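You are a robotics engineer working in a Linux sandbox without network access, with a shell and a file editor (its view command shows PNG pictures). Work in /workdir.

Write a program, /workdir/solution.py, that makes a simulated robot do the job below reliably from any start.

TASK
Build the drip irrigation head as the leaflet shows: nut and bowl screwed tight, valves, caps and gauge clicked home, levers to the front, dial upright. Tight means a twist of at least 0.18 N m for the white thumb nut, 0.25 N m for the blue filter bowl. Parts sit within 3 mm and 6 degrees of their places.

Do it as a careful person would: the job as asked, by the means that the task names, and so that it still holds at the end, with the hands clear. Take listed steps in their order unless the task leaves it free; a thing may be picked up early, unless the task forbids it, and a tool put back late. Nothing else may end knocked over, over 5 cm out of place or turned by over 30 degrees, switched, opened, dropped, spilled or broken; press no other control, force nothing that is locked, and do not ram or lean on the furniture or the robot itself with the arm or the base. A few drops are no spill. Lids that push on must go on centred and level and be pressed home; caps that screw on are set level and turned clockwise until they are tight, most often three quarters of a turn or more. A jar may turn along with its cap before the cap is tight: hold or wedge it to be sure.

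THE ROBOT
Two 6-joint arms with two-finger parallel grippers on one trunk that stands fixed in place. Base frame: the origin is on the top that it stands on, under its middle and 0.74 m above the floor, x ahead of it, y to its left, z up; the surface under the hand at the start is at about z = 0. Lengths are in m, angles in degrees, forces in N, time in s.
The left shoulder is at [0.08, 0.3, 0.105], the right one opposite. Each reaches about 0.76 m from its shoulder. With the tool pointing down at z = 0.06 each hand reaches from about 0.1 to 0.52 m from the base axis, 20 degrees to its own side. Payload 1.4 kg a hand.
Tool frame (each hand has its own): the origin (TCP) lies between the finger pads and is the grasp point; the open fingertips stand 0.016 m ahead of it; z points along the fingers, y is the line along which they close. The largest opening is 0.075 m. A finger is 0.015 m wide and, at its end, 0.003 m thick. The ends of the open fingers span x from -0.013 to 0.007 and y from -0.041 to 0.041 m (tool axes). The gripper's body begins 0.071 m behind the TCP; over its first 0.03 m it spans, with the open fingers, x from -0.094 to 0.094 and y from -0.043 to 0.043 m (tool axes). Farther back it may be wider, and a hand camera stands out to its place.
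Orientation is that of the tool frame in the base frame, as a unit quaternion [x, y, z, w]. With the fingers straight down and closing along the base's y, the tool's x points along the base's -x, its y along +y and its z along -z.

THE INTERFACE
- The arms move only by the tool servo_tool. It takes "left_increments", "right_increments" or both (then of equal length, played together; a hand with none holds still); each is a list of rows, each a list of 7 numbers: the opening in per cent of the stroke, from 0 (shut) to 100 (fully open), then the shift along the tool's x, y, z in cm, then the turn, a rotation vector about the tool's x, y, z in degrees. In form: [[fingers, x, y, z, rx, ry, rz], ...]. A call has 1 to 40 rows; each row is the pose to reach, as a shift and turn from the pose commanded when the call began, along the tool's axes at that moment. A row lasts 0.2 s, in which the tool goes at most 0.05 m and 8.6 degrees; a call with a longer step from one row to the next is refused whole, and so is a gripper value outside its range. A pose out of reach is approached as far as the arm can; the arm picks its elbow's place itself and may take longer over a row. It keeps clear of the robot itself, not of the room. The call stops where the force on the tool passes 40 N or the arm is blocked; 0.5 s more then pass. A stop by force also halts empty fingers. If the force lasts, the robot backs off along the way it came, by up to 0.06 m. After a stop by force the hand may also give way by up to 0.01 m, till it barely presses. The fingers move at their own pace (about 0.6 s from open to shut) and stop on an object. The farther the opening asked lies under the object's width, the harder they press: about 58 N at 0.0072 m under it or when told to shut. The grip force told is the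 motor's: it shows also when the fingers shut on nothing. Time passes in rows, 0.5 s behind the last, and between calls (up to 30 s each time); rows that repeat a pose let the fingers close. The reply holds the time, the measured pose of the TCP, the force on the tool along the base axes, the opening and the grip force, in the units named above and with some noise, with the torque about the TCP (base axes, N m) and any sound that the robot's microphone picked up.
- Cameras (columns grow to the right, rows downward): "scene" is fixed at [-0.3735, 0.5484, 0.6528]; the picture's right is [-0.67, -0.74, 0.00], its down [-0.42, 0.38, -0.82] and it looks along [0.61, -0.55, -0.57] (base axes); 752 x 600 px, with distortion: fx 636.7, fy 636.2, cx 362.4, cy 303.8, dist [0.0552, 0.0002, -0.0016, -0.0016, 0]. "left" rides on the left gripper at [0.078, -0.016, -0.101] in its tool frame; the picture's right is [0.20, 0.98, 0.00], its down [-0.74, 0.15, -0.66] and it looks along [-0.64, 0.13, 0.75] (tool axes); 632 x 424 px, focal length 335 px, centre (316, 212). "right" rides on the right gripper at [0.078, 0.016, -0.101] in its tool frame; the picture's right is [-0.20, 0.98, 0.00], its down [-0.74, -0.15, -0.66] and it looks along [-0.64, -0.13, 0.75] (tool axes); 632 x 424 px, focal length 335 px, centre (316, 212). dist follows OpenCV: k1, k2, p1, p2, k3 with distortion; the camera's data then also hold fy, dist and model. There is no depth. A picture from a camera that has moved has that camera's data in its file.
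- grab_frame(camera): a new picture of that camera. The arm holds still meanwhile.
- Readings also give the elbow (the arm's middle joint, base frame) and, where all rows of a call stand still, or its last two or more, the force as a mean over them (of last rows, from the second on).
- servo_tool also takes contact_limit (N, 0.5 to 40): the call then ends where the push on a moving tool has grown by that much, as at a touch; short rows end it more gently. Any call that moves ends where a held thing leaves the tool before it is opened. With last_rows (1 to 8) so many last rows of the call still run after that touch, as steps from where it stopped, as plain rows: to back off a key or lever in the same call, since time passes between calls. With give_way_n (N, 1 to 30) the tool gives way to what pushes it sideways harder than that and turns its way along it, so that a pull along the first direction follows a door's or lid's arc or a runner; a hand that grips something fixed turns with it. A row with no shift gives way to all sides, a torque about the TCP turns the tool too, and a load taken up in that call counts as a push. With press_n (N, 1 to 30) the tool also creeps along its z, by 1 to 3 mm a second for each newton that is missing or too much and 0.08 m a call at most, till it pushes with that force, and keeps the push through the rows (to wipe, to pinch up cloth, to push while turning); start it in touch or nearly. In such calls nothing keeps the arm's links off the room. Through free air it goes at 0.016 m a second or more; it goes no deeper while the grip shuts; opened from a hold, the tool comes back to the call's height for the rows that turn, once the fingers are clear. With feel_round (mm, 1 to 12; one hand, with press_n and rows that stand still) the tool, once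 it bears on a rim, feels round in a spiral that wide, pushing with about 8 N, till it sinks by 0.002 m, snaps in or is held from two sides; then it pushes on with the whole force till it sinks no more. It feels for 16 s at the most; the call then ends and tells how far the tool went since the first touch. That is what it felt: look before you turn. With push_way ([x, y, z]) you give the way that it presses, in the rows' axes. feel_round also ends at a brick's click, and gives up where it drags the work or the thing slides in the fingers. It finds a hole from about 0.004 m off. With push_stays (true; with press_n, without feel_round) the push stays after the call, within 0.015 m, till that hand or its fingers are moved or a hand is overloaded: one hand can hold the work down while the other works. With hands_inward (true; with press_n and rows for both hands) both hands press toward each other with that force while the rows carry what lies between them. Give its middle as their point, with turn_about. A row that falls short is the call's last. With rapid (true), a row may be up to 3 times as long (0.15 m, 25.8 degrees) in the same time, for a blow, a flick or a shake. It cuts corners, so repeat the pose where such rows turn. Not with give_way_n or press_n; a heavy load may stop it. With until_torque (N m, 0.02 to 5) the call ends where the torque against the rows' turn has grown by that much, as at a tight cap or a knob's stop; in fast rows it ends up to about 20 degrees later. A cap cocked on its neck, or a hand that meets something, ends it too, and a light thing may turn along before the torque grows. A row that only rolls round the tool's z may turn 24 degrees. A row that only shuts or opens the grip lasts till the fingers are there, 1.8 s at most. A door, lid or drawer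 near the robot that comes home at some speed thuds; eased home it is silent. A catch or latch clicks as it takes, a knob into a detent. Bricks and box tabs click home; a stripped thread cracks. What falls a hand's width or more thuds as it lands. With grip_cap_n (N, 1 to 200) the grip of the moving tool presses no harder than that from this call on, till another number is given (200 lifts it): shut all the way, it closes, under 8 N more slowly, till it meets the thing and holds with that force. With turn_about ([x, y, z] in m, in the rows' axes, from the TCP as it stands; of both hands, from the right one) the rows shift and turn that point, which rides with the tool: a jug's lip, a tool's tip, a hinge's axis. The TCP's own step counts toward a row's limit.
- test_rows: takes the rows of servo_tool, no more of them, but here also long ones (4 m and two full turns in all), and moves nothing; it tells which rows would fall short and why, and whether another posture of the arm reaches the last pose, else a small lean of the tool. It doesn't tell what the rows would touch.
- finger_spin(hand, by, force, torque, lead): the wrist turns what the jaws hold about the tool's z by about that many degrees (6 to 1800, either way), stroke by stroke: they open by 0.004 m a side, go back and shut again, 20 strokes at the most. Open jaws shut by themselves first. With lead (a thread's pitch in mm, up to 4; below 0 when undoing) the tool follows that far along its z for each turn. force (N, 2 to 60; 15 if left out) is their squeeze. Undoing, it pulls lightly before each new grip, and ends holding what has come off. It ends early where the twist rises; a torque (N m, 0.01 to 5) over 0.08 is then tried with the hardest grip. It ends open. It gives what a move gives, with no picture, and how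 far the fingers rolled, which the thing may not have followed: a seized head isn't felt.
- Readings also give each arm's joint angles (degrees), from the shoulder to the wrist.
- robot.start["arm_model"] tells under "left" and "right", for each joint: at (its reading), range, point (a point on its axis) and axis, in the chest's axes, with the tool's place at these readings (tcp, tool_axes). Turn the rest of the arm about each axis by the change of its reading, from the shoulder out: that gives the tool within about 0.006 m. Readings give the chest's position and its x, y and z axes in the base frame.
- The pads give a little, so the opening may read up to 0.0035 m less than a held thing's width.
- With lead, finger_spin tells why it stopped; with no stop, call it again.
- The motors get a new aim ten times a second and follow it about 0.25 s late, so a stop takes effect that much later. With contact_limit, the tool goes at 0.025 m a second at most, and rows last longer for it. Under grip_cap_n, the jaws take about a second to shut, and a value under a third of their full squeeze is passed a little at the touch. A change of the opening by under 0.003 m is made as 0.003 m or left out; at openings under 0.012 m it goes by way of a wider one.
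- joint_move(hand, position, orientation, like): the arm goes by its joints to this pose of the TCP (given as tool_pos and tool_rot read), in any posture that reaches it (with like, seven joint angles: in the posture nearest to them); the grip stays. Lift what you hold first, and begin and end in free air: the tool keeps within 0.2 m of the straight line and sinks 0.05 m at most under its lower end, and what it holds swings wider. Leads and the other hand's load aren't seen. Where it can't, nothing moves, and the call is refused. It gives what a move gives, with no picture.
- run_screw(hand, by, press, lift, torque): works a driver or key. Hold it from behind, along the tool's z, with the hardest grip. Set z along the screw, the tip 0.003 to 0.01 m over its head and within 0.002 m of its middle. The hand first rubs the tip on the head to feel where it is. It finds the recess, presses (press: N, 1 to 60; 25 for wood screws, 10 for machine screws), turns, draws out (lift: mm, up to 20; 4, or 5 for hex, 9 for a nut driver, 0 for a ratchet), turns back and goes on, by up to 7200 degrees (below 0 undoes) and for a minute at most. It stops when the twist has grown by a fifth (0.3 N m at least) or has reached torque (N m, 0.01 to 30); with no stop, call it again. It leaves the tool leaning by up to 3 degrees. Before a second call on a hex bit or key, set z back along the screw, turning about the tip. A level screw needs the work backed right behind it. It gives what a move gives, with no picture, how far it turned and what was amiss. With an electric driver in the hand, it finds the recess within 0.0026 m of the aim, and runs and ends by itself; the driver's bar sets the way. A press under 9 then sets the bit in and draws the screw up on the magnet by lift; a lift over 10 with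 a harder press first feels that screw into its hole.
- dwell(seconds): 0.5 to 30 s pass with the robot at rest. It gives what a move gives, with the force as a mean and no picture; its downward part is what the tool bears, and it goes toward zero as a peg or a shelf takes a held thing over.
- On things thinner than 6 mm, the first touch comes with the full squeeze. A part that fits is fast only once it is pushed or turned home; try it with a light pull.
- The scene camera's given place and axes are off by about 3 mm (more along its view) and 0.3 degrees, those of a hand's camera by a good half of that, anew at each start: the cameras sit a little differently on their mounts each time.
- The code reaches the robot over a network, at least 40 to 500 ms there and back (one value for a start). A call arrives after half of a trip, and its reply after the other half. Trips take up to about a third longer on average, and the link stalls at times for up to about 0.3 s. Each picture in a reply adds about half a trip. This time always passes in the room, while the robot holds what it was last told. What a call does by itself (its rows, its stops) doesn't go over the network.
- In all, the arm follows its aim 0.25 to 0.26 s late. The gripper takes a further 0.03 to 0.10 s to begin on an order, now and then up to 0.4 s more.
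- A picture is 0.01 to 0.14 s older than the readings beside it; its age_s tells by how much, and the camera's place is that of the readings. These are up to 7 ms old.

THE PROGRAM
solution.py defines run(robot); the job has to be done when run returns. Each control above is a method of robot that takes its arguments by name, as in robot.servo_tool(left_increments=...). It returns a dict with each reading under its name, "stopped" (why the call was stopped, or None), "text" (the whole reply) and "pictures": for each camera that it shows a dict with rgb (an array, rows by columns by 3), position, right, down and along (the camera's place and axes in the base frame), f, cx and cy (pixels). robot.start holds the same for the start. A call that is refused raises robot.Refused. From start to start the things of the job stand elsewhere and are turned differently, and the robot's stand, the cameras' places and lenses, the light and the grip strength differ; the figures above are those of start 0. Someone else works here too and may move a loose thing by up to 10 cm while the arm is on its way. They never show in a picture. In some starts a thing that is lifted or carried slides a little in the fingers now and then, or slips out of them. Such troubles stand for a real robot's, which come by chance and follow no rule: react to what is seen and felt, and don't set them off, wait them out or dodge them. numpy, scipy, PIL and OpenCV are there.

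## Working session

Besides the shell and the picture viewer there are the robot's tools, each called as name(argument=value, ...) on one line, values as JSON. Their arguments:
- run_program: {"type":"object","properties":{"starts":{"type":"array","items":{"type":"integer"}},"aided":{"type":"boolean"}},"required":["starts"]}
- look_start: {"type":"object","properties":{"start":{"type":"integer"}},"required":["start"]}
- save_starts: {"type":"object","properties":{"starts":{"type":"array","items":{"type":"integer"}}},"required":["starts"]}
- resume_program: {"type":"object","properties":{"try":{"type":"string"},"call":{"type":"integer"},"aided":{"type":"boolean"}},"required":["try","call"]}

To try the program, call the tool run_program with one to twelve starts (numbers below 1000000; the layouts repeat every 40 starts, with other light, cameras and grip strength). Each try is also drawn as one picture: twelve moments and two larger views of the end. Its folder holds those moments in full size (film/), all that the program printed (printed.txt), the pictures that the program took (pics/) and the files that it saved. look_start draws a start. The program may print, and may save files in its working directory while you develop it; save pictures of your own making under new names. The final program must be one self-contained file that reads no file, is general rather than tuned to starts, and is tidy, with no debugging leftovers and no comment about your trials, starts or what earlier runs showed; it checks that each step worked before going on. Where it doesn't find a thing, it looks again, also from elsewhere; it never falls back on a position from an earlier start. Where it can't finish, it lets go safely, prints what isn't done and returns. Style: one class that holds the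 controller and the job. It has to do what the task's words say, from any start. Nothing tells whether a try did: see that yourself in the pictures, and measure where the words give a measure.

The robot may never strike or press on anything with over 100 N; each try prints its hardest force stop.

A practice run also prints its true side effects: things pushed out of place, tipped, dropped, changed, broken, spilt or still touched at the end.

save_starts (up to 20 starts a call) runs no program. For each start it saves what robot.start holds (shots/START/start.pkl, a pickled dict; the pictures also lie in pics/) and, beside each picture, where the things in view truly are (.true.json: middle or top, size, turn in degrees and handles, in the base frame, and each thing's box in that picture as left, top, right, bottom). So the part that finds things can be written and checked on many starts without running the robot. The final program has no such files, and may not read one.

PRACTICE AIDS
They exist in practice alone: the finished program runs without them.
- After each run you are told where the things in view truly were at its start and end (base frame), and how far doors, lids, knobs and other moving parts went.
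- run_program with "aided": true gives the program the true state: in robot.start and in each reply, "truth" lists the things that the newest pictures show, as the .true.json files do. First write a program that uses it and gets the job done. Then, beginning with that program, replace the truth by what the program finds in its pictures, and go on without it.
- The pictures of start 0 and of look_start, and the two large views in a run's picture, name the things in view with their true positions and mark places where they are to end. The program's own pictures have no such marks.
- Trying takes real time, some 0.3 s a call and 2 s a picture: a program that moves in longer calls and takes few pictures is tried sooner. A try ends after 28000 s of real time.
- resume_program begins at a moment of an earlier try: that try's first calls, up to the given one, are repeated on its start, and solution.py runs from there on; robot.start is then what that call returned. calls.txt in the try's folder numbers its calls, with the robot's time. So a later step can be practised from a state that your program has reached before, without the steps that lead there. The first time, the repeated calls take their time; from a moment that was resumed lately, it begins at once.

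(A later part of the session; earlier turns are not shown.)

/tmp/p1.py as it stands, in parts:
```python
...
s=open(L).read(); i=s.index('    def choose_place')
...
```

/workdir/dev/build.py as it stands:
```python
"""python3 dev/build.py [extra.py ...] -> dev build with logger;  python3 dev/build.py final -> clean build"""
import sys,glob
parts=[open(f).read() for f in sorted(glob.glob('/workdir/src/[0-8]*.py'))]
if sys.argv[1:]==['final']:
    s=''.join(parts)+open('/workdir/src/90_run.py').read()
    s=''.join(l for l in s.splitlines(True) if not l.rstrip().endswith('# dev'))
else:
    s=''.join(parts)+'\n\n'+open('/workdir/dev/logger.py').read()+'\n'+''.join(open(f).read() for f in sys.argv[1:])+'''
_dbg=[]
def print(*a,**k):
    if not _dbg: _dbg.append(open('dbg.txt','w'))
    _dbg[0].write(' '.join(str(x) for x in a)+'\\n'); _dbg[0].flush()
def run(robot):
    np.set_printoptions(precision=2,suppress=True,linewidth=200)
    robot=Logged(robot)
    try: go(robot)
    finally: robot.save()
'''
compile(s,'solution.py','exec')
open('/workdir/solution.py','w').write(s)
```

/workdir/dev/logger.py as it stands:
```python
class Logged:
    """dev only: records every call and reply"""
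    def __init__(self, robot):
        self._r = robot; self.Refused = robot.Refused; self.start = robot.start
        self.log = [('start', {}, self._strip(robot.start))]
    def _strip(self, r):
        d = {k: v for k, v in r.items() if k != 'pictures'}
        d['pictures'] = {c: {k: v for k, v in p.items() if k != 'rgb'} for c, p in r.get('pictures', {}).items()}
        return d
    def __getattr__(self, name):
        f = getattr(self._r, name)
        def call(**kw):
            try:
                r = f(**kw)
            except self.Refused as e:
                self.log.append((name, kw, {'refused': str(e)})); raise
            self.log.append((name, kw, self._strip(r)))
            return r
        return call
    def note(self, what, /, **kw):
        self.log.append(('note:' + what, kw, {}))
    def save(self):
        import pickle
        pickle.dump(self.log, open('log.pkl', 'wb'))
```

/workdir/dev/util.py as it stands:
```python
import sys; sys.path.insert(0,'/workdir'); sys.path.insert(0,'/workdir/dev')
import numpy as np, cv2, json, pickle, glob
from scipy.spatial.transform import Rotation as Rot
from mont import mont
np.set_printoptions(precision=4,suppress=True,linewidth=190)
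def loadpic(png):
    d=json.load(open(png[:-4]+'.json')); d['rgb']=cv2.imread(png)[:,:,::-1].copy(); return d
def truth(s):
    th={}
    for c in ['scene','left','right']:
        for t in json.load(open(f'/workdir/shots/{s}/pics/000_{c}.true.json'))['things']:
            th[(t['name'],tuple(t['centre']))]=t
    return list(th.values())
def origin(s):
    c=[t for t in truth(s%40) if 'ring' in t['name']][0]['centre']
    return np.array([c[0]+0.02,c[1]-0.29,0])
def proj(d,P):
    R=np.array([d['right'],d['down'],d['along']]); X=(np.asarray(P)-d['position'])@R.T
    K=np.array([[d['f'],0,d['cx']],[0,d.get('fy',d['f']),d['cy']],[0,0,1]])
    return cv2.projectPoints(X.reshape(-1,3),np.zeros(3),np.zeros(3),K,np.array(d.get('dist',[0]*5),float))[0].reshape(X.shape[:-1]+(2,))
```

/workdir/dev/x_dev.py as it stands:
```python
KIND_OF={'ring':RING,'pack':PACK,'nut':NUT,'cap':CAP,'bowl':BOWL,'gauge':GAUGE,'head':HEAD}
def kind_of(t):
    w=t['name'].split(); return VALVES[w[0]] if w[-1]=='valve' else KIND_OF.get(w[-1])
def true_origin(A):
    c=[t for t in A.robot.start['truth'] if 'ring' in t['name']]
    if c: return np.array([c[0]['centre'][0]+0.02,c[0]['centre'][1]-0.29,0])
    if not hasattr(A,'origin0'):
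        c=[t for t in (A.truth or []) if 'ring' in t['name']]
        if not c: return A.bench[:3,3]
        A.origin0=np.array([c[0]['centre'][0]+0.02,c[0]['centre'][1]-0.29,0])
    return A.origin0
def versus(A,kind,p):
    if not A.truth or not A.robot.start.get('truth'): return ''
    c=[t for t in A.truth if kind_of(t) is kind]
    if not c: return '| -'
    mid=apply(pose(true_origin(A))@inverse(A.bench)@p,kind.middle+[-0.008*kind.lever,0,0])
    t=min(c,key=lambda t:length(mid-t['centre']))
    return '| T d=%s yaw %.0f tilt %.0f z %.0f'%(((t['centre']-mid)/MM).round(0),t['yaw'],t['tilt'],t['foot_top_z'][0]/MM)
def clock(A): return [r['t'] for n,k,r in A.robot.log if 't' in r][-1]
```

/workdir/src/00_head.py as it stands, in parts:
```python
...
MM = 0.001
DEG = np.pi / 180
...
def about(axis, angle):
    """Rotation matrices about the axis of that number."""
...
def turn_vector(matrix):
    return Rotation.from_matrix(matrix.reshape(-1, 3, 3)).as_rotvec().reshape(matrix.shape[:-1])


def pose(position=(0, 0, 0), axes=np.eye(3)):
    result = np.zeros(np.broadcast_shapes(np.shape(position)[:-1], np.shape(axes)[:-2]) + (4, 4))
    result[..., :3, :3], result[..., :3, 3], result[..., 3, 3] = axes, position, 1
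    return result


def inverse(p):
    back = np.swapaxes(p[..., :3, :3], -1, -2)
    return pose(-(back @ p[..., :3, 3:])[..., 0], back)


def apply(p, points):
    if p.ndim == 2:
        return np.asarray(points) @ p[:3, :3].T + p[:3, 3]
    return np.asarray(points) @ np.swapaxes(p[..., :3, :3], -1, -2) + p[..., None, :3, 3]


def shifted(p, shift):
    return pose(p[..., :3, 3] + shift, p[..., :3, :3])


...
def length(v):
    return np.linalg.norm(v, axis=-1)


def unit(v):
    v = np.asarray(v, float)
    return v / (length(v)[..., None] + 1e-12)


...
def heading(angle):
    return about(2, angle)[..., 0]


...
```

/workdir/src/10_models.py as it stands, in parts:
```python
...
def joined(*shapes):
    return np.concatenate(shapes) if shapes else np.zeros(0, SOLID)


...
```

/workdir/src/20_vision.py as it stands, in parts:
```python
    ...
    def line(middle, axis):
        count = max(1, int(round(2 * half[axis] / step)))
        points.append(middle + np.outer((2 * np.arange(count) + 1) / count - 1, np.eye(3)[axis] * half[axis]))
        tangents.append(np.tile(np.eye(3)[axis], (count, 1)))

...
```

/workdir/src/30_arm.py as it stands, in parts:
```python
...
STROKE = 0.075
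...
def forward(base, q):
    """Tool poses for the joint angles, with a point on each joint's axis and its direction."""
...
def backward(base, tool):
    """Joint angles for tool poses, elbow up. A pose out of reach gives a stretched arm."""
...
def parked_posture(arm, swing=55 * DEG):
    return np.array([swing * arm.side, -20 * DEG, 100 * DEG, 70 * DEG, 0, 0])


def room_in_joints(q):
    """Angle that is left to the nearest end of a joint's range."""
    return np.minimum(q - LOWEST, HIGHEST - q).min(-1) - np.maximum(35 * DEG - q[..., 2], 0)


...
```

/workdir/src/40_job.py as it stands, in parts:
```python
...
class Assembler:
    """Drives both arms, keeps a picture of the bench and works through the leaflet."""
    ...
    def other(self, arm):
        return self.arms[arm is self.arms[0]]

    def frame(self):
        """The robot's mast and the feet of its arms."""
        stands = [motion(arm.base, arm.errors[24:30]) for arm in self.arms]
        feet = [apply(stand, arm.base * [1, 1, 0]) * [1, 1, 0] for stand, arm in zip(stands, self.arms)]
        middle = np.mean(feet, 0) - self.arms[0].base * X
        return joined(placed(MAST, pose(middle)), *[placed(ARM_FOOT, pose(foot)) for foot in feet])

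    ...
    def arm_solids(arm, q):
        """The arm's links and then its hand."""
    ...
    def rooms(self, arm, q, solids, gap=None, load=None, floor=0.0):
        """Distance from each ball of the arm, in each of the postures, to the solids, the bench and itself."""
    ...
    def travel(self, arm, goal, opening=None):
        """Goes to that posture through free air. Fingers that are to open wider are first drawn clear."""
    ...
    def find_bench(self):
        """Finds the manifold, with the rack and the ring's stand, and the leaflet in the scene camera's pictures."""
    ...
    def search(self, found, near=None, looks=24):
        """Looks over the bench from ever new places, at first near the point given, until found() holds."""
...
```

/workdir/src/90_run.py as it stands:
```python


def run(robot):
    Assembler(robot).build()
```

```bash
cd /workdir && cat > dev/e16.py <<'EOF'
def go(robot):
    import time, pickle
    A=Assembler(robot); A.find_bench()
    rng=np.random.default_rng(int(abs(A.bench[1,3])*1e5)+int(time.time())%1000)
    for arm in A.arms: A.travel(arm,parked_posture(arm))
    out=[]; w0=time.time()
    while time.time()-w0<330:
        arm=A.arms[rng.integers(2)]; other=A.other(arm); mode=rng.choice(['own','own','other','mast'])
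        base={'own':arm.base,'other':other.base,'mast':np.zeros(3)}[mode]
        for _ in range(2000):
            az=rng.uniform(-115,115)*DEG if mode=='own' else rng.uniform(-100,100)*DEG
            r=rng.uniform(0.04,0.24) if mode=='own' else rng.uniform(0.06,0.25); p=base*[1,1,0]+r*heading(az)+rng.choice([0.012,0.02,0.04,0.07,0.12])*Z
            tool=pose(p,about(2,rng.uniform(0,2*np.pi))@about(1,np.pi+rng.choice([0,1,1])*rng.uniform(-55,55)*DEG))
            away=unit((p-base)*[1,1,0]) if mode=='own' else unit(unit((p-base)*[1,1,0])+unit((arm.base+0.3*X-p)*[1,1,0]))
            q1=backward(arm.base,shifted(tool,0.07*away+0.02*Z)); q2=backward(arm.base,shifted(tool,-0.02*away))
            if room_in_joints(q1)<2*DEG or room_in_joints(q2)<2*DEG or np.abs(q1-q2).max()>50*DEG: continue
            ro=A.rooms(arm,np.array([q1,q2]),joined(A.frame(),A.arm_solids(other,other.q)),0.04,floor=-1).min(1)
            if ro[0]>0.025 and ro[1]<0.004: break
        else: continue
        mid=np.r_[q1[0],parked_posture(arm)[1:4],q1[4:]*0.5]
        qs=np.vstack([np.linspace(arm.q,mid,5)[1:],np.linspace(mid,q1,5)[1:],np.linspace(q1,q2,33)[1:]])
        moves=inverse(forward(arm.base,arm.aim)[0])@forward(arm.base,qs)[0]
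        rows=np.c_[np.full(len(qs),100*0.04/STROKE),moves[:,:3,3]*100,turn_vector(moves[:,:3,:3])/DEG]
        try: r=robot._r.test_rows(**{arm.name+'_increments':rows.tolist()})
        except robot.Refused as e: r={'text':'refused '+str(e)}
        out.append(dict(arm=arm.name,mode=mode,qs=qs,other=other.q.copy(),text=r['text'],base=arm.base,obase=other.base))
        if len(out)<4: print(mode,r['text'],list(r))
    pickle.dump(out,open('tests.pkl','wb')); print(len(out))
EOF
python3 dev/build.py dev/x_dev.py dev/e16.py; python3 dev/names.py | grep undefined
```

```text
(no output)
```

run_program(starts=[0,2,15,22], aided=true)

```text
start 0: the program ran to its end; ended at 194 s after 1002 calls; force stops 0; side effects: none; picture: runs/031_start0/film.png
truly, at the start (base frame, m): red sealing ring middle [0.25, 0.32, 0.015], turned -90.0 degrees; orange filter pack middle [0.14, 0.098, 0.007], turned -112.0 degrees; orange filter pack middle [0.636, 0.175, 0.007], turned -106.0 degrees; orange filter pack middle [0.492, 0.23, 0.007], turned -60.0 degrees; white thumb nut middle [0.207, 0.432, 0.008], turned -69.0 degrees; blue filter bowl middle [0.459, 0.331, 0.029], turned -3.0 degrees; small white cap middle [0.422, 0.072, 0.009], turned 136.0 degrees; pressure gauge middle [0.4, -0.015, 0.03], turned -90.0 degrees; red valve middle [0.392, -0.225, 0.042], turned -90.0 degrees; black outlet head middle [0.16, -0.259, 0.016], turned -105.0 degrees; blue valve middle [0.392, -0.095, 0.042], turned -90.0 degrees; black outlet head middle [0.162, -0.18, 0.016], turned -120.0 degrees; yellow valve middle [0.392, -0.29, 0.042], turned -90.0 degrees; black outlet head middle [0.212, -0.243, 0.016], turned -97.0 degrees; green valve middle [0.392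, -0.16, 0.042], turned -90.0 degrees; black outlet head middle [0.272, -0.29, 0.016], turned -127.0 degrees
truly, at the end (base frame, m): red sealing ring middle [0.25, 0.32, 0.015], turned -90.0 degrees; orange filter pack middle [0.14, 0.098, 0.007], turned -112.0 degrees; orange filter pack middle [0.636, 0.175, 0.007], turned -106.0 degrees; orange filter pack middle [0.492, 0.23, 0.007], turned -60.0 degrees; orange filter pack middle [0.158, 0.229, 0.007], turned -103.0 degrees; white thumb nut middle [0.207, 0.432, 0.008], turned -69.0 degrees; blue filter bowl middle [0.459, 0.331, 0.029], turned -3.0 degrees; small white cap middle [0.422, 0.072, 0.009], turned 136.0 degrees; red valve middle [0.392, -0.225, 0.042], turned -90.0 degrees; black outlet head middle [0.16, -0.259, 0.016], turned -105.0 degrees; black outlet head middle [0.162, -0.18, 0.016], turned -120.0 degrees; yellow valve middle [0.392, -0.29, 0.042], turned -90.0 degrees; black outlet head middle [0.212, -0.243, 0.016], turned -97.0 degrees; green valve middle [0.392, -0.16, 0.042], turned -90.0 degrees; black outlet head middle [0.272, -0.29, 0.016], turned -127.0 degrees

start 2: the program ran to its end; ended at 96 s after 1355 calls; force stops 0; side effects: none; picture: runs/031_start2/film.png
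truly, at the start (base frame, m): red sealing ring middle [0.25, 0.22, 0.015], turned -90.0 degrees; orange filter pack middle [0.574, 0.279, 0.007], turned 112.0 degrees; orange filter pack middle [0.371, 0.162, 0.007], turned 107.0 degrees; orange filter pack middle [0.409, 0.278, 0.007], turned 165.0 degrees; orange filter pack middle [0.045, 0.158, 0.007], turned 131.0 degrees; white thumb nut middle [0.33, 0.261, 0.008], turned -165.0 degrees; blue filter bowl middle [0.48, 0.16, 0.029], turned 74.0 degrees; pressure gauge middle [0.368, -0.078, 0.017], turned 46.0 degrees; red valve middle [0.392, -0.325, 0.042], turned -90.0 degrees; black outlet head middle [0.193, -0.357, 0.016], turned -97.0 degrees; blue valve middle [0.392, -0.195, 0.042], turned -90.0 degrees; black outlet head middle [0.15, -0.436, 0.013], turned 52.0 degrees; yellow valve middle [0.392, -0.39, 0.042], turned -90.0 degrees; black outlet head middle [0.163, -0.239, 0.013], turned 25.0 degrees; green valve middle [0.392, -0.26, 0.042], turned -90.0 degrees; black outlet head middle [0.329, -0.452, 0.016], turned -82.0 degrees
truly, at the end (base frame, m): red sealing ring middle [0.25, 0.22, 0.015], turned -90.0 degrees; orange filter pack middle [0.574, 0.279, 0.007], turned 112.0 degrees; orange filter pack middle [0.371, 0.162, 0.007], turned 107.0 degrees; orange filter pack middle [0.409, 0.278, 0.007], turned 165.0 degrees; orange filter pack middle [0.045, 0.158, 0.007], turned 131.0 degrees; white thumb nut middle [0.33, 0.261, 0.008], turned -165.0 degrees; blue filter bowl middle [0.48, 0.16, 0.029], turned 74.0 degrees; small white cap middle [0.4, 0.023, 0.009], turned -98.0 degrees; pressure gauge middle [0.368, -0.078, 0.017], turned 46.0 degrees; red valve middle [0.392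, -0.325, 0.042], turned -90.0 degrees; black outlet head middle [0.193, -0.357, 0.016], turned -97.0 degrees; blue valve middle [0.392, -0.195, 0.042], turned -90.0 degrees; black outlet head middle [0.15, -0.436, 0.013], turned 52.0 degrees; yellow valve middle [0.392, -0.39, 0.042], turned -90.0 degrees; black outlet head middle [0.163, -0.239, 0.013], turned 25.0 degrees; green valve middle [0.392, -0.26, 0.042], turned -90.0 degrees

start 15: the program ran to its end; ended at 314 s after 640 calls; force stops 0; side effects: none; picture: runs/031_start15/film.png
truly, at the start (base frame, m): red sealing ring middle [0.25, 0.52, 0.015], turned -90.0 degrees; orange filter pack middle [0.489, 0.688, 0.007], turned -79.0 degrees; orange filter pack middle [0.162, 0.281, 0.007], turned 175.0 degrees; orange filter pack middle [0.388, 0.349, 0.007], turned -31.0 degrees; orange filter pack middle [0.128, 0.423, 0.007], turned -158.0 degrees; white thumb nut middle [0.31, 0.64, 0.008], turned 107.0 degrees; blue filter bowl middle [0.416, 0.541, 0.029], turned -175.0 degrees; small white cap middle [0.345, 0.284, 0.009], turned -96.0 degrees; pressure gauge middle [0.441, 0.216, 0.017], turned 113.0 degrees; red valve middle [0.392, -0.025, 0.042], turned -90.0 degrees; black outlet head middle [0.134, -0.017, 0.013], turned 25.0 degrees; blue valve middle [0.392, 0.105, 0.042], turned -90.0 degrees; black outlet head middle [0.179, -0.108, 0.016], turned -83.0 degrees; yellow valve middle [0.392, -0.09, 0.042], turned -90.0 degrees; black outlet head middle [0.198, -0.028, 0.016], turned -95.0 degrees; green valve middle [0.392, 0.04, 0.042], turned -90.0 degrees
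truly, at the end (base frame, m): red sealing ring middle [0.25, 0.52, 0.015], turned -90.0 degrees; orange filter pack middle [0.489, 0.688, 0.007], turned -79.0 degrees; orange filter pack middle [0.162, 0.281, 0.007], turned 175.0 degrees; orange filter pack middle [0.388, 0.349, 0.007], turned -31.0 degrees; orange filter pack middle [0.128, 0.423, 0.007], turned -158.0 degrees; white thumb nut middle [0.31, 0.64, 0.008], turned 107.0 degrees; blue filter bowl middle [0.416, 0.541, 0.029], turned -175.0 degrees; small white cap middle [0.345, 0.284, 0.009], turned -96.0 degrees; pressure gauge middle [0.441, 0.216, 0.017], turned 113.0 degrees; red valve middle [0.392, -0.025, 0.042], turned -90.0 degrees; black outlet head middle [0.134, -0.017, 0.013], turned 25.0 degrees; blue valve middle [0.392, 0.105, 0.042], turned -90.0 degrees; black outlet head middle [0.179, -0.108, 0.016], turned -83.0 degrees; yellow valve middle [0.392, -0.09, 0.042], turned -90.0 degrees; green valve middle [0.392, 0.04, 0.042], turned -90.0 degrees; black outlet head middle [0.289, -0.13, 0.013], turned -123.0 degrees

start 22: the program ran to its end; ended at 243 s after 810 calls; force stops 0; side effects: none; picture: runs/031_start22/film.png
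truly, at the start (base frame, m): red sealing ring middle [0.25, 0.32, 0.015], turned -90.0 degrees; orange filter pack middle [0.592, 0.232, 0.007], turned 19.0 degrees; orange filter pack middle [0.476, 0.399, 0.007], turned 99.0 degrees; orange filter pack middle [0.24, 0.417, 0.007], turned -116.0 degrees; white thumb nut middle [0.309, 0.445, 0.008], turned 37.0 degrees; blue filter bowl middle [0.399, 0.249, 0.029], turned 69.0 degrees; pressure gauge middle [0.4, -0.015, 0.03], turned -90.0 degrees; red valve middle [0.392, -0.225, 0.042], turned -90.0 degrees; black outlet head middle [0.152, -0.28, 0.013], turned -153.0 degrees; blue valve middle [0.392, -0.095, 0.042], turned -90.0 degrees; black outlet head middle [0.227, -0.349, 0.013], turned -143.0 degrees; yellow valve middle [0.392, -0.29, 0.042], turned -90.0 degrees; black outlet head middle [0.269, -0.247, 0.016], turned -116.0 degrees; green valve middle [0.392, -0.16, 0.042], turned -90.0 degrees; black outlet head middle [0.288, -0.298, 0.016], turned -94.0 degrees; drip manifold middle [0.27, 0.03, 0.07], turned -90.0 degrees
truly, at the end (base frame, m): red sealing ring middle [0.25, 0.32, 0.015], turned -90.0 degrees; orange filter pack middle [0.592, 0.232, 0.007], turned 19.0 degrees; orange filter pack middle [0.476, 0.399, 0.007], turned 99.0 degrees; orange filter pack middle [0.24, 0.417, 0.007], turned -116.0 degrees; white thumb nut middle [0.309, 0.445, 0.008], turned 37.0 degrees; blue filter bowl middle [0.399, 0.249, 0.029], turned 69.0 degrees; red valve middle [0.392, -0.225, 0.042], turned -90.0 degrees; black outlet head middle [0.152, -0.28, 0.013], turned -153.0 degrees; black outlet head middle [0.227, -0.349, 0.013], turned -143.0 degrees; yellow valve middle [0.392,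 -0.29, 0.042], turned -90.0 degrees; black outlet head middle [0.269, -0.247, 0.016], turned -116.0 degrees; green valve middle [0.392, -0.16, 0.042], turned -90.0 degrees; black outlet head middle [0.288, -0.298, 0.016], turned -94.0 degrees
```

```bash
cd /workdir && cut -c1-900 runs/031_start0/dbg.txt | head -30; cd dev; cat > t.py <<'EOF'
from lib import *
import re,collections
T=sum([pickle.load(open(f,'rb')) for f in glob.glob('/workdir/runs/031_*/tests.pkl')],[])
C=collections.Counter()
for t in T:
    m=re.findall(r'row (\d+): ([^;)]*)',t['text'])
    C[(t['mode'],m[0][1][:50] if m else t['text'][:40], (int(m[0][0])>8) if m else None)]+=1
for k,v in sorted(C.items(),key=str): print(k,v)
EOF
python3 t.py
```

```text
bench 0.72 453 leaflet 0.67 [ 0.52 -0.19] 13.500000000000002
own right hand would fall short: row 29, 30, 31, 32, 33, 34, 35, 36, 37, 38, 39, 40 (row 29: the arm would meet the robot's body; short by 0.005 m and 0.0 degrees; no clear posture reaches the last pose from here) ['stopped', 'text', 'right hand would fall short', 'truth', 'pictures']
own left hand would fall short: row 22, 23, 24, 25, 26, 27, 28, 29, 30, 31, 32, 33, 34, 35, 36, 37, 38, 39, 40 (row 22: the arm would meet the robot's body; short by 0.003 m and 0.0 degrees; no clear posture reaches the last pose from here; it does with the tool turned by [-16.0, 25.0, 0.0] degrees about the base axes) ['stopped', 'text', 'left hand would fall short', 'truth', 'pictures']
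mast left hand would fall short: row 8, 19, 20, 21, 22, 23, 24, 25, 26, 27, 28, 29, 30, 31, 32, 33, 34, 35, 36, 37, 38, 39, 40 (row 8: the arm would meet the robot's body; short by 0.04 m and 260.0 degrees; no clear posture reaches the last pose from here) ['stopped', 'text', 'left hand would fall short', 'truth', 'pictures']
995
(np.str_('mast'), "the arm would meet the robot's body", False) 47
(np.str_('mast'), "the arm would meet the robot's body", True) 499
(np.str_('mast'), 'every row is in reach', None) 117
(np.str_('mast'), 'joint 4 at its end (1 is at the shoulder', False) 209
(np.str_('mast'), 'joint 4, 6 at its end (1 is at the shoulder', False) 9
(np.str_('mast'), 'joint 6 at its end (1 is at the shoulder', False) 24
(np.str_('mast'), 'the arm would meet the other arm', True) 8
(np.str_('other'), "the arm can't take that pose from this posture", False) 1
(np.str_('other'), "the arm would meet the robot's body", False) 105
(np.str_('other'), "the arm would meet the robot's body", True) 305
(np.str_('other'), 'every row is in reach', None) 72
(np.str_('other'), 'joint 4 at its end (1 is at the shoulder', False) 210
(np.str_('other'), 'joint 4, 6 at its end (1 is at the shoulder', False) 3
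(np.str_('other'), 'the arm would meet the other arm', False) 2
(np.str_('other'), 'the arm would meet the other arm', True) 247
(np.str_('own'), "the arm would meet the robot's body", False) 7
(np.str_('own'), "the arm would meet the robot's body", True) 1555
(np.str_('own'), 'every row is in reach', None) 245
(np.str_('own'), 'joint 4 at its end (1 is at the shoulder', False) 52
(np.str_('own'), 'joint 4, 6 at its end (1 is at the shoulder', False) 10
(np.str_('own'), 'joint 6 at its end (1 is at the shoulder', False) 52
```

```bash
cd /workdir/dev; export OMP_NUM_THREADS=1; cat > selfd.py <<'EOF'
from lib import *
import re,collections
T=sum([pickle.load(open(f,'rb')) for f in sorted(glob.glob('/workdir/runs/031_*/tests.pkl'))],[])
class R:
    def note(self,*a,**k): pass
r=R(); r.start=pickle.load(open('/workdir/shots/0/start.pkl','rb')); A=Assembler(r)
for a in A.arms: a.q=parked_posture(a)
D=[]
for t in T:
    m=re.search(r'fall short: row ([\d, ]+) \(row (\d+): ([^;)]*)',t['text'])
    if not m:
        if 'every row' in t['text']: D.append(dict(t,row=None,why='free'))
        continue
    rows=[int(x) for x in m[1].split(',')]
    if int(m[2])>9 and 'meet' in m[3]: D.append(dict(t,row=int(m[2])-1,why='other' if 'other' in m[3] else 'body'))
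if __name__=='__main__':
  for mode in ('own','mast','other'):
    for why in ('body','other','free'):
        v=[]
        for d in D:
            if d['mode']==mode and d['why']==why:
                arm=A.arms[d['arm']=='right']; q=d['qs'][d['row'] if d['row'] else -1]
                ro=A.rooms(arm,q,joined(A.frame(),A.arm_solids(A.other(arm),d['other'])),0.04,floor=-1)[0]; v.append((ro.min()/MM,ro.argmin()))
        if v:
            v=np.array(v); print(mode,why,len(v),np.percentile(v[:,0],[0,2,10,30,50,70,90,98,100]).round(1),collections.Counter(v[:,1].astype(int).tolist()).most_common(7))
EOF
python3 selfd.py
```

```text
own body 1555 [-23.3 -16.3 -10.8  -3.8   0.2   3.5   7.9  13.   23.3] [(51, 450), (34, 144), (35, 141), (29, 79), (42, 70), (28, 64), (44, 63)]
own free 245 [-26.3 -15.5 -10.3  -5.   -1.8   0.7   2.7   3.5   4. ] [(51, 144), (4, 14), (5, 13), (59, 8), (34, 7), (35, 7), (44, 6)]
mast body 499 [-20.4 -15.4  -9.   -2.7   5.9  12.2  15.9  20.7  32. ] [(51, 182), (29, 45), (45, 24), (28, 24), (4, 19), (34, 18), (5, 15)]
mast other 8 [-9.3 -8.4 -4.7  2.8  7.6 13.8 16.  17.5 17.8] [(58, 4), (59, 1), (45, 1), (36, 1), (51, 1)]
mast free 117 [-21.2 -17.7 -11.3  -4.8  -1.1   1.    3.2   3.8   4. ] [(51, 96), (4, 5), (59, 2), (22, 2), (28, 2), (23, 2), (5, 2)]
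other body 303 [-26.8 -17.8  -7.8   2.6  11.9  19.4  29.4  32.   32. ] [(51, 55), (59, 52), (45, 43), (48, 39), (5, 23), (4, 21), (1, 18)]
other other 247 [-27.6 -22.  -10.6  -0.2   5.6  11.1  17.1  23.4  32. ] [(59, 70), (48, 53), (45, 41), (58, 29), (51, 16), (46, 6), (31, 6)]
other free 72 [-17.4 -14.3  -9.6  -4.1  -1.7   0.    3.    3.5   3.6] [(51, 32), (59, 8), (45, 6), (48, 5), (5, 5), (2, 3), (4, 2)]
```

```bash
cd /workdir/dev; export OMP_NUM_THREADS=1; cat > t.py <<'EOF'
from selfd import *
im=np.full((1000,1800,3),255,np.uint8)
def plot(k,xy,col,sc=2.0,o=(150,450)):
    ox,oy=(k%3)*600,(k//3)*500
    for g in range(-100,260,20):
        cv2.line(im,(int(ox+o[0]+g*sc),oy),(int(ox+o[0]+g*sc),oy+499),(225,225,225) if g%100 else (150,150,150)) if 0<=o[0]+g*sc<600 else None
        cv2.line(im,(ox,int(oy+o[1]-g*sc)),(ox+599,int(oy+o[1]-g*sc)),(225,225,225) if g%100 else (150,150,150)) if 0<=o[1]-g*sc<500 else None
    for p,c in zip(xy,col):
        x,y=o[0]+p[0]*sc,o[1]-p[1]*sc
        if 0<=x<600 and 0<=y<500: cv2.circle(im,(int(ox+x),int(oy+y)),2,c,-1)
own=[d for d in D if d['mode']=='own' and d['why']=='body']
Q=np.array([d['qs'][d['row']] for d in own]); side=np.array([1 if d['arm']=='left' else -1 for d in own])
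tool,pts,_=forward(np.array([0,0,0.105]),Q)
grp=[]
for d,q in zip(own,Q):
    arm=A.arms[d['arm']=='right']; k=A.rooms(arm,q,A.frame(),0.04,floor=-1)[0].argmin(); grp.append(0 if k==51 else 1 if k<18 else 2 if k<36 else 3 if k<49 else 4)
grp=np.array(grp); cols=[(0,0,255),(0,160,0),(255,0,0),(0,160,255),(0,0,0)]; col=[cols[g] for g in grp]
cam=tool[:,:3,3]+np.einsum('nij,nj->ni',tool[:,:3,:3],np.c_[80+0*side,-16*side,-104+0*side]*MM)
for k,P in enumerate([cam,tool[:,:3,3],apply(tool,np.array([[-44,0,-82]])*MM)[:,0]]):
    plot(k,np.c_[length(P[:,:2]),P[:,2]]/MM,col,1.8,(50,480))
    plot(k+3,P[:,:2]/MM,col,1.3,(250,250))
cv2.imwrite('/tmp/a.png',im)
EOF
python3 t.py
```

```text
(no output)
```

View /tmp/a.png

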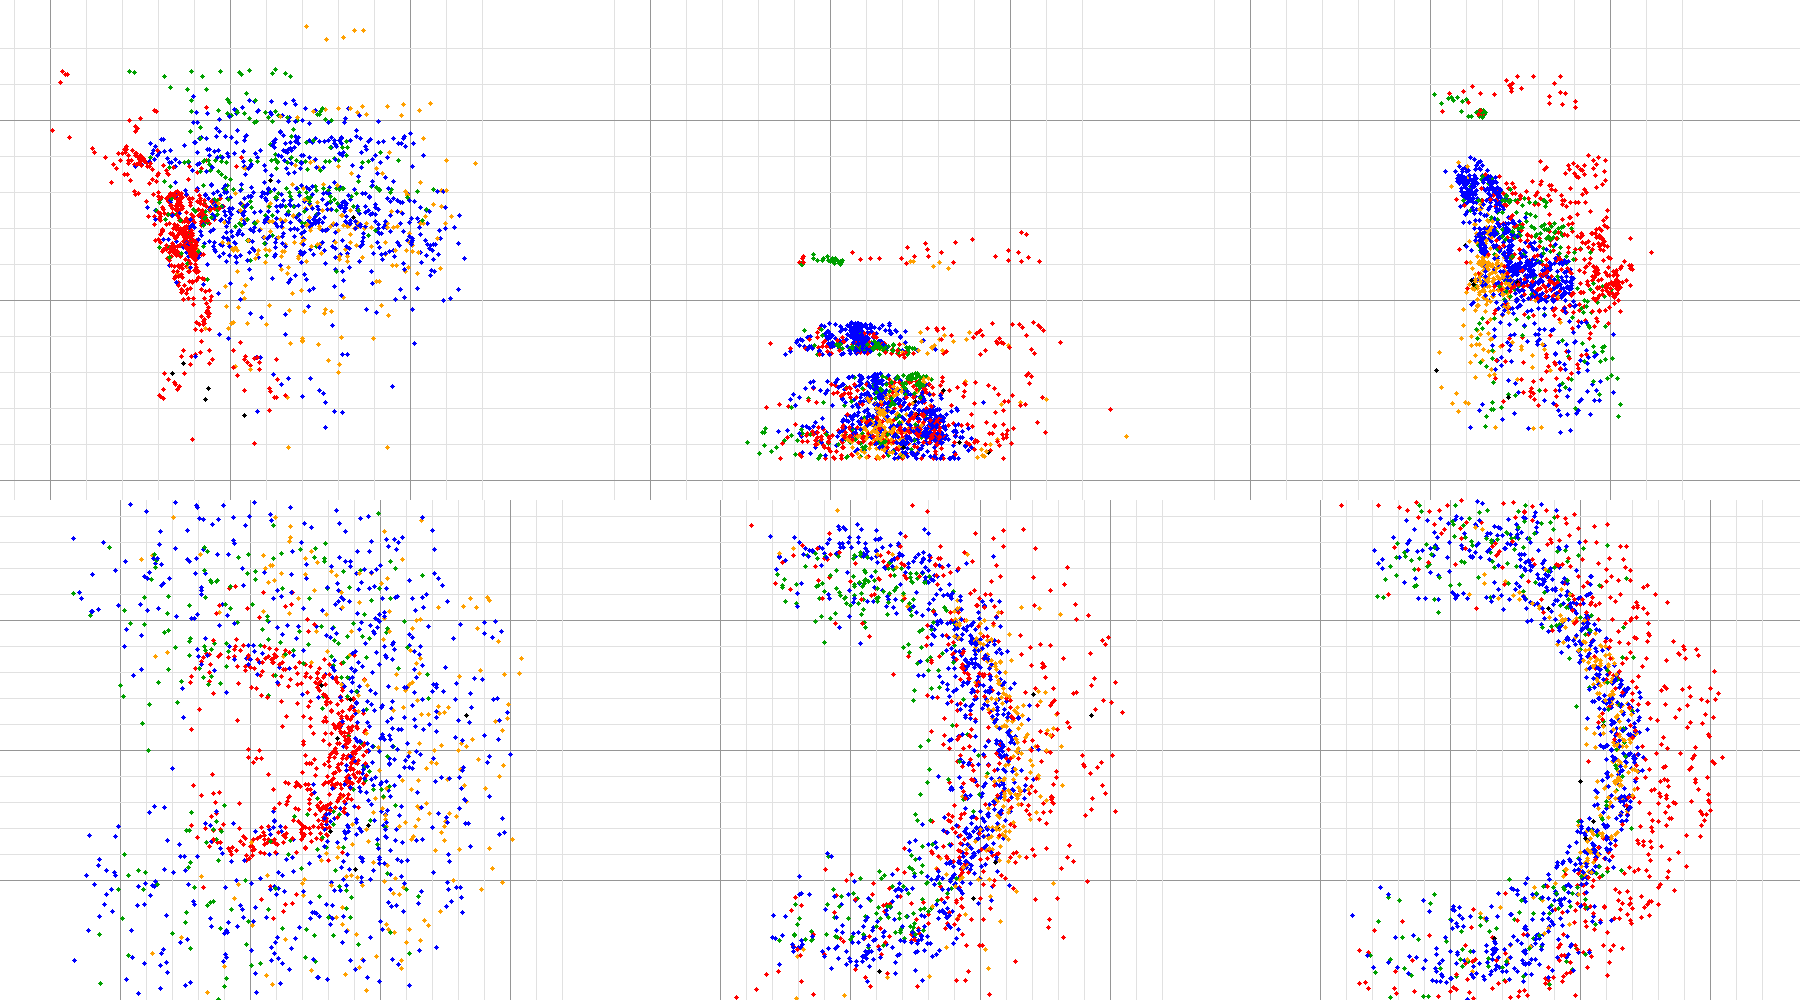

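```bash
cd /workdir/dev; export OMP_NUM_THREADS=1; nproc; cat > selffit.py <<'EOF'
from selfd import *
from scipy.optimize import least_squares
def prep(ds,back):
    Q=np.array([(d['qs'][d['row']-back]+d['qs'][d['row']-back-1])/2 if d['row'] else d['qs'][-1] for d in ds])
    base=np.array([d['base'] for d in ds]); side=np.array([1 if d['arm']=='left' else -1 for d in ds])
    tool,pts,ways=forward(np.zeros(3),Q); tool[:,:3,3]+=base; pts=pts+base[:,None]
    ob=np.array([d['obase'] for d in ds]); _,op,ow=forward(np.zeros(3),np.array([d['other'] for d in ds])); op=op+ob[:,None]
    return dict(R=tool[:,:3,:3],p=tool[:,:3,3]/MM,pts=pts/MM,ways=ways,side=side,base=base/MM,ob=ob/MM,op=op/MM,ow=ow)
def seg(c,a,b):
    a,b=a[:,None],b[:,None]; t=np.clip(((c-a)*(b-a)).sum(-1)/((b-a)**2).sum(-1),0,1); return length(c-a-t[...,None]*(b-a))
def box(c,mid,half):
    e=np.abs(c-mid[:,None])-half; return length(np.maximum(e,0))+np.minimum(e.max(-1),0)
def cyl(c,mid,r,top):
    e=np.stack([length((c-mid[:,None])[...,:2])-r,c[...,2]-top],-1); return length(np.maximum(e,0))+np.minimum(e.max(-1),0)
H0=np.array([[80,-16,-104,25],[50,-11,-108,15],[0,30,5,8],[0,-30,5,8],[-20,35,-40,18],[-20,-35,-40,18],[-80,28,-80,20],[-80,-28,-80,20],[-10,40,-80,20],[-10,-40,-80,20],[-44,0,-130,40],[-44,0,-166,45]],float)
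S0=np.array([45,110,30, 46,100, 45,20, 42, 55,100,30, 50])
def dist(x,P,mode):
    H=x[:-len(S0)].reshape(-1,4); s=x[-len(S0):]
    loc=np.repeat(H[None,:,:3],len(P['p']),0); loc[:,:2,1]*=P['side'][:,None]
    c=P['p'][:,None]+np.einsum('nij,nkj->nki',P['R'],loc); out=[]
    for base,pts,ways in ((P['base'],P['pts'],P['ways']),)+(((P['ob'],P['op'],P['ow']),) if mode else ()):
        foot=base*[1,1,0]
        out+=[box(c,foot,s[:3]),cyl(c,foot,s[3],s[4]),seg(c,pts[:,1]-s[6]*ways[:,1],pts[:,1]+s[6]*ways[:,1])-s[5],seg(c,pts[:,1],pts[:,2])-s[7]]
    if mode:
        z=0*P['base']; out+=[cyl(c,z,s[8],s[9]),seg(c,z+[0,0,70],z+[-300,0,750])-s[10]]
    return np.stack(out,-1)-H[:,3][None,:,None]
def smin(d,T):
    d=d.reshape(len(d),-1); m=d.min(1); return m-T*np.log(np.exp(-(d-m[:,None])/T).sum(1)) if T else m
if __name__=='__main__':
    seed=int(sys.argv[1]); rng=np.random.default_rng(seed)
    B=[d for d in D if d['mode']=='own' and d['why']=='body']; F=[d for d in D if d['mode']=='own' and d['why']=='free']
    PB,PE,PF=prep(B,0),prep([d for d in B if d['row']>16],6),prep(F,0)
    x0=np.r_[H0.ravel(),S0]; x=x0+rng.normal(0,5 if seed else 0,len(x0))
    for T in (4,2,1,0.3):
        f=lambda x:np.r_[smin(dist(x,PB,0),T),np.minimum(smin(dist(x,PE,0),T),0),np.minimum(smin(dist(x,PF,0),T),0),0.02*(x-x0)]
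        x=least_squares(f,x,loss='soft_l1',f_scale=2,max_nfev=25,x_scale=5,diff_step=None).x
    d=dist(x,PB,0); r=smin(d,0)
    print(seed,'pct',np.percentile(r,[0,2,10,30,50,70,90,98,100]).round(1),'free',np.percentile(smin(dist(x,PF,0),0),[0,2,10]).round(1))
    k=d.reshape(len(d),-1).argmin(1); print(x[:-len(S0)].reshape(-1,4).round(0).astype(int).tolist(),x[-len(S0):].round(0)); print(np.bincount(k//4,minlength=12),np.bincount(k%4))
    np.save('/tmp/self%d.npy'%seed,x)
EOF
for s in 0 1 2; do python3 selffit.py $s > /tmp/sf$s.txt & done; wait; cat /tmp/sf?.txt
```

```text
1
0 pct [-24.1  -6.2  -3.3  -1.2   0.1   1.4   3.3   6.5 111.1] free [-11.7  -7.3  -1.2]
[[86, -19, -120, 39], [75, -19, -112, 42], [-2, 38, -9, 37], [-1, -39, -9, 36], [-4, 43, -30, 39], [1, -50, -38, 33], [-54, 32, -65, 60], [-50, -11, -69, 80], [-3, 53, -63, 38], [-1, -56, -65, 35], [-38, 2, -130, 45], [-59, -52, -154, 45]] [ 12.  80.  50.   9. 100.   3.  25.  20.  55. 100.  30.  50.]
[343  92 128 172 156 115 106 112 170 160   0   1] [568   0  21 966]
1 pct [-23.7  -6.5  -3.4  -1.2   0.    1.5   3.4   6.7 110.3] free [-10.1  -7.4  -1.4]
[[83, -19, -118, 42], [52, -32, -151, -29], [-5, 37, -16, 42], [3, -41, -4, 32], [-15, 33, -39, 7], [-4, -43, -32, 40], [-53, 32, -66, 59], [-56, -27, -66, 65], [-2, 53, -61, 39], [-2, -54, -65, 38], [-49, -6, -131, 35], [-56, -43, -160, 51]] [ 12.  80.  51.  10. 104.  -3.  35.  20.  59. 100.  24.  49.]
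[430   0 260 131   0 153 103  95 202 180   0   1] [564   0  21 970]
2 pct [-25.1  -6.2  -3.4  -1.2   0.1   1.4   3.2   6.6 111.2] free [-12.4  -6.   -1.1]
[[86, -19, -120, 40], [74, -18, -113, 43], [-1, 41, -12, 37], [-1, -40, -10, 37], [-25, 24, -37, 57], [2, -51, -38, 33], [-58, 38, -67, 55], [-50, -13, -69, 79], [-3, 51, -60, 41], [-1, -56, -65, 36], [-43, 4, -133, 34], [-93, -85, -197, 48]] [ 11.  79.  52.  10. 101.  17.   4.  20.  64. 101.  29.  47.]
[324 111 204 173  52 113  84 112 221 160   0   1] [572   0  38 945]
```

```bash
cd /workdir/dev; export OMP_NUM_THREADS=1; cat > selffit2.py <<'EOF'
from selffit import *
N=['cam',82,-19,-117,42,'tip',-2,39,-9,37,'knu',-2,52,-58,37,'body',-53,25,-67,63,'motor',-44,-130,50,'wrist',50,'fore',50,'box',12,80,50,'upper',20,'mast',30,80,'beam',10,'ofore',20,'ohand',40]
names=[];x0=[]
for v in N:
    if isinstance(v,str): nm=v
    else: names.append(nm); x0.append(v)
x0=np.array(x0,float); names=np.array(names)
def dist2(x,P,gap=75):
    g=lambda n:x[names==n]; n=len(P['p']); M=np.array([1,-1,1,1]); dg=np.outer(np.ones(n)*(gap-75)/2,[0,1,0,0])
    H=np.stack([g('cam')*np.c_[np.ones(n),P['side'],np.ones((n,2))],g('tip')+dg,(g('tip')+dg)*M,g('knu')+dg,(g('knu')+dg)*M,g('body')+0*dg,g('body')*M+0*dg,np.r_[g('motor')[0],0,g('motor')[1:]]+0*dg],1)
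    c=P['p'][:,None]+np.einsum('nij,nkj->nki',P['R'],H[...,:3]); pts=P['pts']
    c=np.concatenate([c,pts[:,4:5],pts[:,3:4],(pts[:,2:3]+pts[:,3:4])/2],1); rad=np.c_[H[...,3],np.tile(np.r_[g('wrist'),g('fore'),g('fore')],(n,1))]
    z=0*P['base']; op=P['op']
    out=[box(c,P['base']*[1,1,0],g('box')),seg(c,pts[:,1],pts[:,2])-g('upper')+np.r_[[0]*8,500,500,500],box(c,P['ob']*[1,1,0],g('box')),seg(c,op[:,1],op[:,2])-g('upper'),
         seg(c,op[:,2],op[:,3])-g('ofore'),seg(c,op[:,3],op[:,3]+250*unit(op[:,4]-op[:,3]))-g('ohand'),cyl(c,z,*g('mast')),seg(c,z+[0,0,70],z+[-300,0,750])-g('beam')]
    return np.stack(out,-1)-rad[...,None]
if __name__=='__main__':
    B=[d for d in D if d['why']!='free']; F=[d for d in D if d['why']=='free']
    PB,PE,PF=prep(B,0),prep([d for d in B if d['row']>16][::2],6),prep(F,0); x=x0.copy()
    for T in (3,1,0.3):
        f=lambda x:np.r_[smin(dist2(x,PB),T),np.minimum(smin(dist2(x,PE),T),0),np.minimum(smin(dist2(x,PF),T),0),0.03*(x-x0),x[names=='upper']-20]
        x=least_squares(f,x,loss='soft_l1',f_scale=2,max_nfev=15,x_scale=5).x
    d=dist2(x,PB); r=smin(d,0); k=d.reshape(len(d),-1).argmin(1)
    for mode in ('own','mast','other'):
      for why in ('body','other'):
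        m=np.array([b['mode']==mode and b['why']==why for b in B])
        if m.any(): print(mode,why,np.percentile(r[m],[0,2,10,50,90,98,100]).round(1),np.bincount(k[m]//8,minlength=11),np.bincount(k[m]%8,minlength=8))
    print('free',np.percentile(smin(dist2(x,PF),0),[0,2,10]).round(1)); print({str(n):x[names==n].round(0).tolist() for n in dict.fromkeys(names)}); np.save('/tmp/self2.npy',x)
EOF
time python3 selffit2.py
```

```text
own body [-25.4  -7.3  -4.2  -0.1   3.4   6.2  30.6] [423 251 246 213 221 103  93   4   1   0   0] [577 977   0   0   0   0   1   0]
mast body [-16.3  -9.3  -4.3   0.2   5.6  11.3  14. ] [153 122 105  22  22  32  39   0   3   1   0] [  8   6  15   0   1   0 229 240]
mast other [-3.5 -3.4 -2.9  0.3  3.2  4.7  5.1] [1 0 0 0 1 2 2 0 0 2 0] [0 0 3 3 2 0 0 0]
other body [-18.3  -8.6  -3.8   1.4   6.1   8.1  16.2] [ 53 100  92  14  12  15  14   0   0   3   0] [  0   0 260  12   3   0   7  21]
other other [-22.  -13.2  -8.9   1.   10.1  16.8  49.4] [18  5  6 17 11 72 60  0 31 27  0] [  0   0  43 149  55   0   0   0]
free [-19.7 -11.2  -3. ]
{'cam': [83.0, -19.0, -116.0, 40.0], 'tip': [-8.0, 35.0, -14.0, 43.0], 'knu': [-3.0, 52.0, -61.0, 39.0], 'body': [-58.0, 33.0, -64.0, 58.0], 'motor': [6.0, -137.0, 37.0], 'wrist': [79.0], 'fore': [60.0], 'box': [13.0, 83.0, 50.0], 'upper': [21.0], 'mast': [27.0, 42.0], 'beam': [8.0], 'ofore': [64.0], 'ohand': [40.0]}
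real	0m36.295s
user	0m34.545s
sys	0m1.200s
```

```bash
cd /workdir/dev; export OMP_NUM_THREADS=1; cat > t.py <<'EOF'
from selffit2 import *
x=np.load('/tmp/self2.npy'); ok=[]
for f in sorted(glob.glob('/workdir/runs/030*/log.pkl')+glob.glob('/workdir/runs/026*/log.pkl')):
    try: L=pickle.load(open(f,'rb'))
    except Exception: continue
    c=0
    for i,(n,kw,r) in enumerate(L):
        if n=='servo_tool' and 't' in r and L[i+1:] and L[i+1][0]=='note:aim':
            a=L[i+1][1]; arm=A.arms[a['arm']=='right']; o=A.other(arm)
            d=dict(qs=[a['aim']],row=None,base=arm.base,obase=o.base,arm=arm.name,other=parked_posture(o),gap=r[arm.name+'_finger_gap']/MM,f=f.split('/')[-2],t=r['t'])
            if 'would meet' in r['text']:
                c+=1
                if c<8 and (c<3 or '84' not in f):
                    d['qs']=[a['q']]; P=prep([d],0); dd=dist2(x,P,75)[0]; print(d['f'],d['t'],'gap %.0f'%d['gap'],'open %.1f actual %.1f'%(dd.min(),dist2(x,P,d['gap']).min()),np.unravel_index(dd.argmin(),dd.shape))
            elif 'out of reach' not in r['text']: ok.append(d)
P=prep(ok,0); g=np.array([d['gap'] for d in ok]); a=smin(dist2(x,P,75),0); b=smin(dist2(x,P,g),0)
print(len(ok)); 
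for k in a.argsort()[:40:2]: print(ok[k]['f'],ok[k]['t'],'gap %.0f open %.1f actual %.1f'%(g[k],a[k],b[k]))
EOF
python3 t.py
```

```text
026_start40 515.6 gap 56 open 73.1 actual 73.1 (np.int64(10), np.int64(7))
026_start50 1273.5 gap 38 open 3.8 actual 15.3 (np.int64(3), np.int64(6))
030_start103 1296.5 gap 41 open 0.6 actual 0.6 (np.int64(0), np.int64(1))
030_start103 1298.4 gap 41 open 3.3 actual 3.3 (np.int64(0), np.int64(1))
030_start103 1307.3 gap 41 open 0.8 actual 0.8 (np.int64(0), np.int64(1))
030_start103 1308.2 gap 41 open 0.8 actual 0.8 (np.int64(0), np.int64(1))
030_start103 1315.5 gap 41 open 0.9 actual 0.9 (np.int64(0), np.int64(1))
030_start103 1317.3 gap 41 open 2.2 actual 2.2 (np.int64(0), np.int64(1))
030_start84 1131.2 gap 37 open 15.6 actual 15.6 (np.int64(9), np.int64(4))
030_start84 1133.3 gap 37 open 15.1 actual 15.1 (np.int64(9), np.int64(4))
030_start95 131.8 gap 56 open 6.3 actual 6.3 (np.int64(0), np.int64(1))
030_start95 233.2 gap 57 open -3.0 actual -3.0 (np.int64(0), np.int64(1))
030_start95 249.4 gap 57 open 1.7 actual 3.8 (np.int64(3), np.int64(1))
030_start95 260.8 gap 57 open -3.7 actual -3.7 (np.int64(0), np.int64(1))
030_start95 277.5 gap 57 open 1.2 actual 3.3 (np.int64(3), np.int64(1))
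030_start95 291.1 gap 57 open -4.5 actual -4.5 (np.int64(0), np.int64(1))
030_start95 310.3 gap 57 open -3.2 actual -3.2 (np.int64(0), np.int64(1))
14482
026_start50 1185.7 gap 22 open -15.5 actual -15.5
026_start50 1183.8 gap 22 open -13.4 actual -13.4
026_start50 1181.1 gap 22 open -12.9 actual -12.9
026_start50 1179.7 gap 22 open -11.5 actual -11.5
030_start99 1164.9 gap 25 open -10.8 actual 8.7
026_start50 1252.8 gap 35 open -10.4 actual -10.4
026_start59 1176.0 gap 25 open -9.0 actual 9.5
026_start59 1169.0 gap 40 open -8.9 actual 3.0
030_start99 1156.6 gap 40 open -8.5 actual 5.3
026_start50 1250.1 gap 22 open -7.6 actual -7.6
026_start50 1239.0 gap 22 open -6.8 actual -6.8
026_start50 1189.0 gap 22 open -6.6 actual -6.6
026_start59 1167.8 gap 40 open -6.3 actual 5.6
026_start59 1173.1 gap 40 open -5.9 actual 6.4
030_start93 1185.2 gap 25 open -5.8 actual 7.8
026_start73 1636.5 gap 40 open -4.9 actual -4.9
030_start93 1180.6 gap 38 open -3.8 actual 5.1
026_start73 1607.2 gap 41 open -3.1 actual -3.1
026_start50 1176.7 gap 22 open -2.1 actual -2.1
030_start102 1342.0 gap 46 open -1.9 actual 7.2
```

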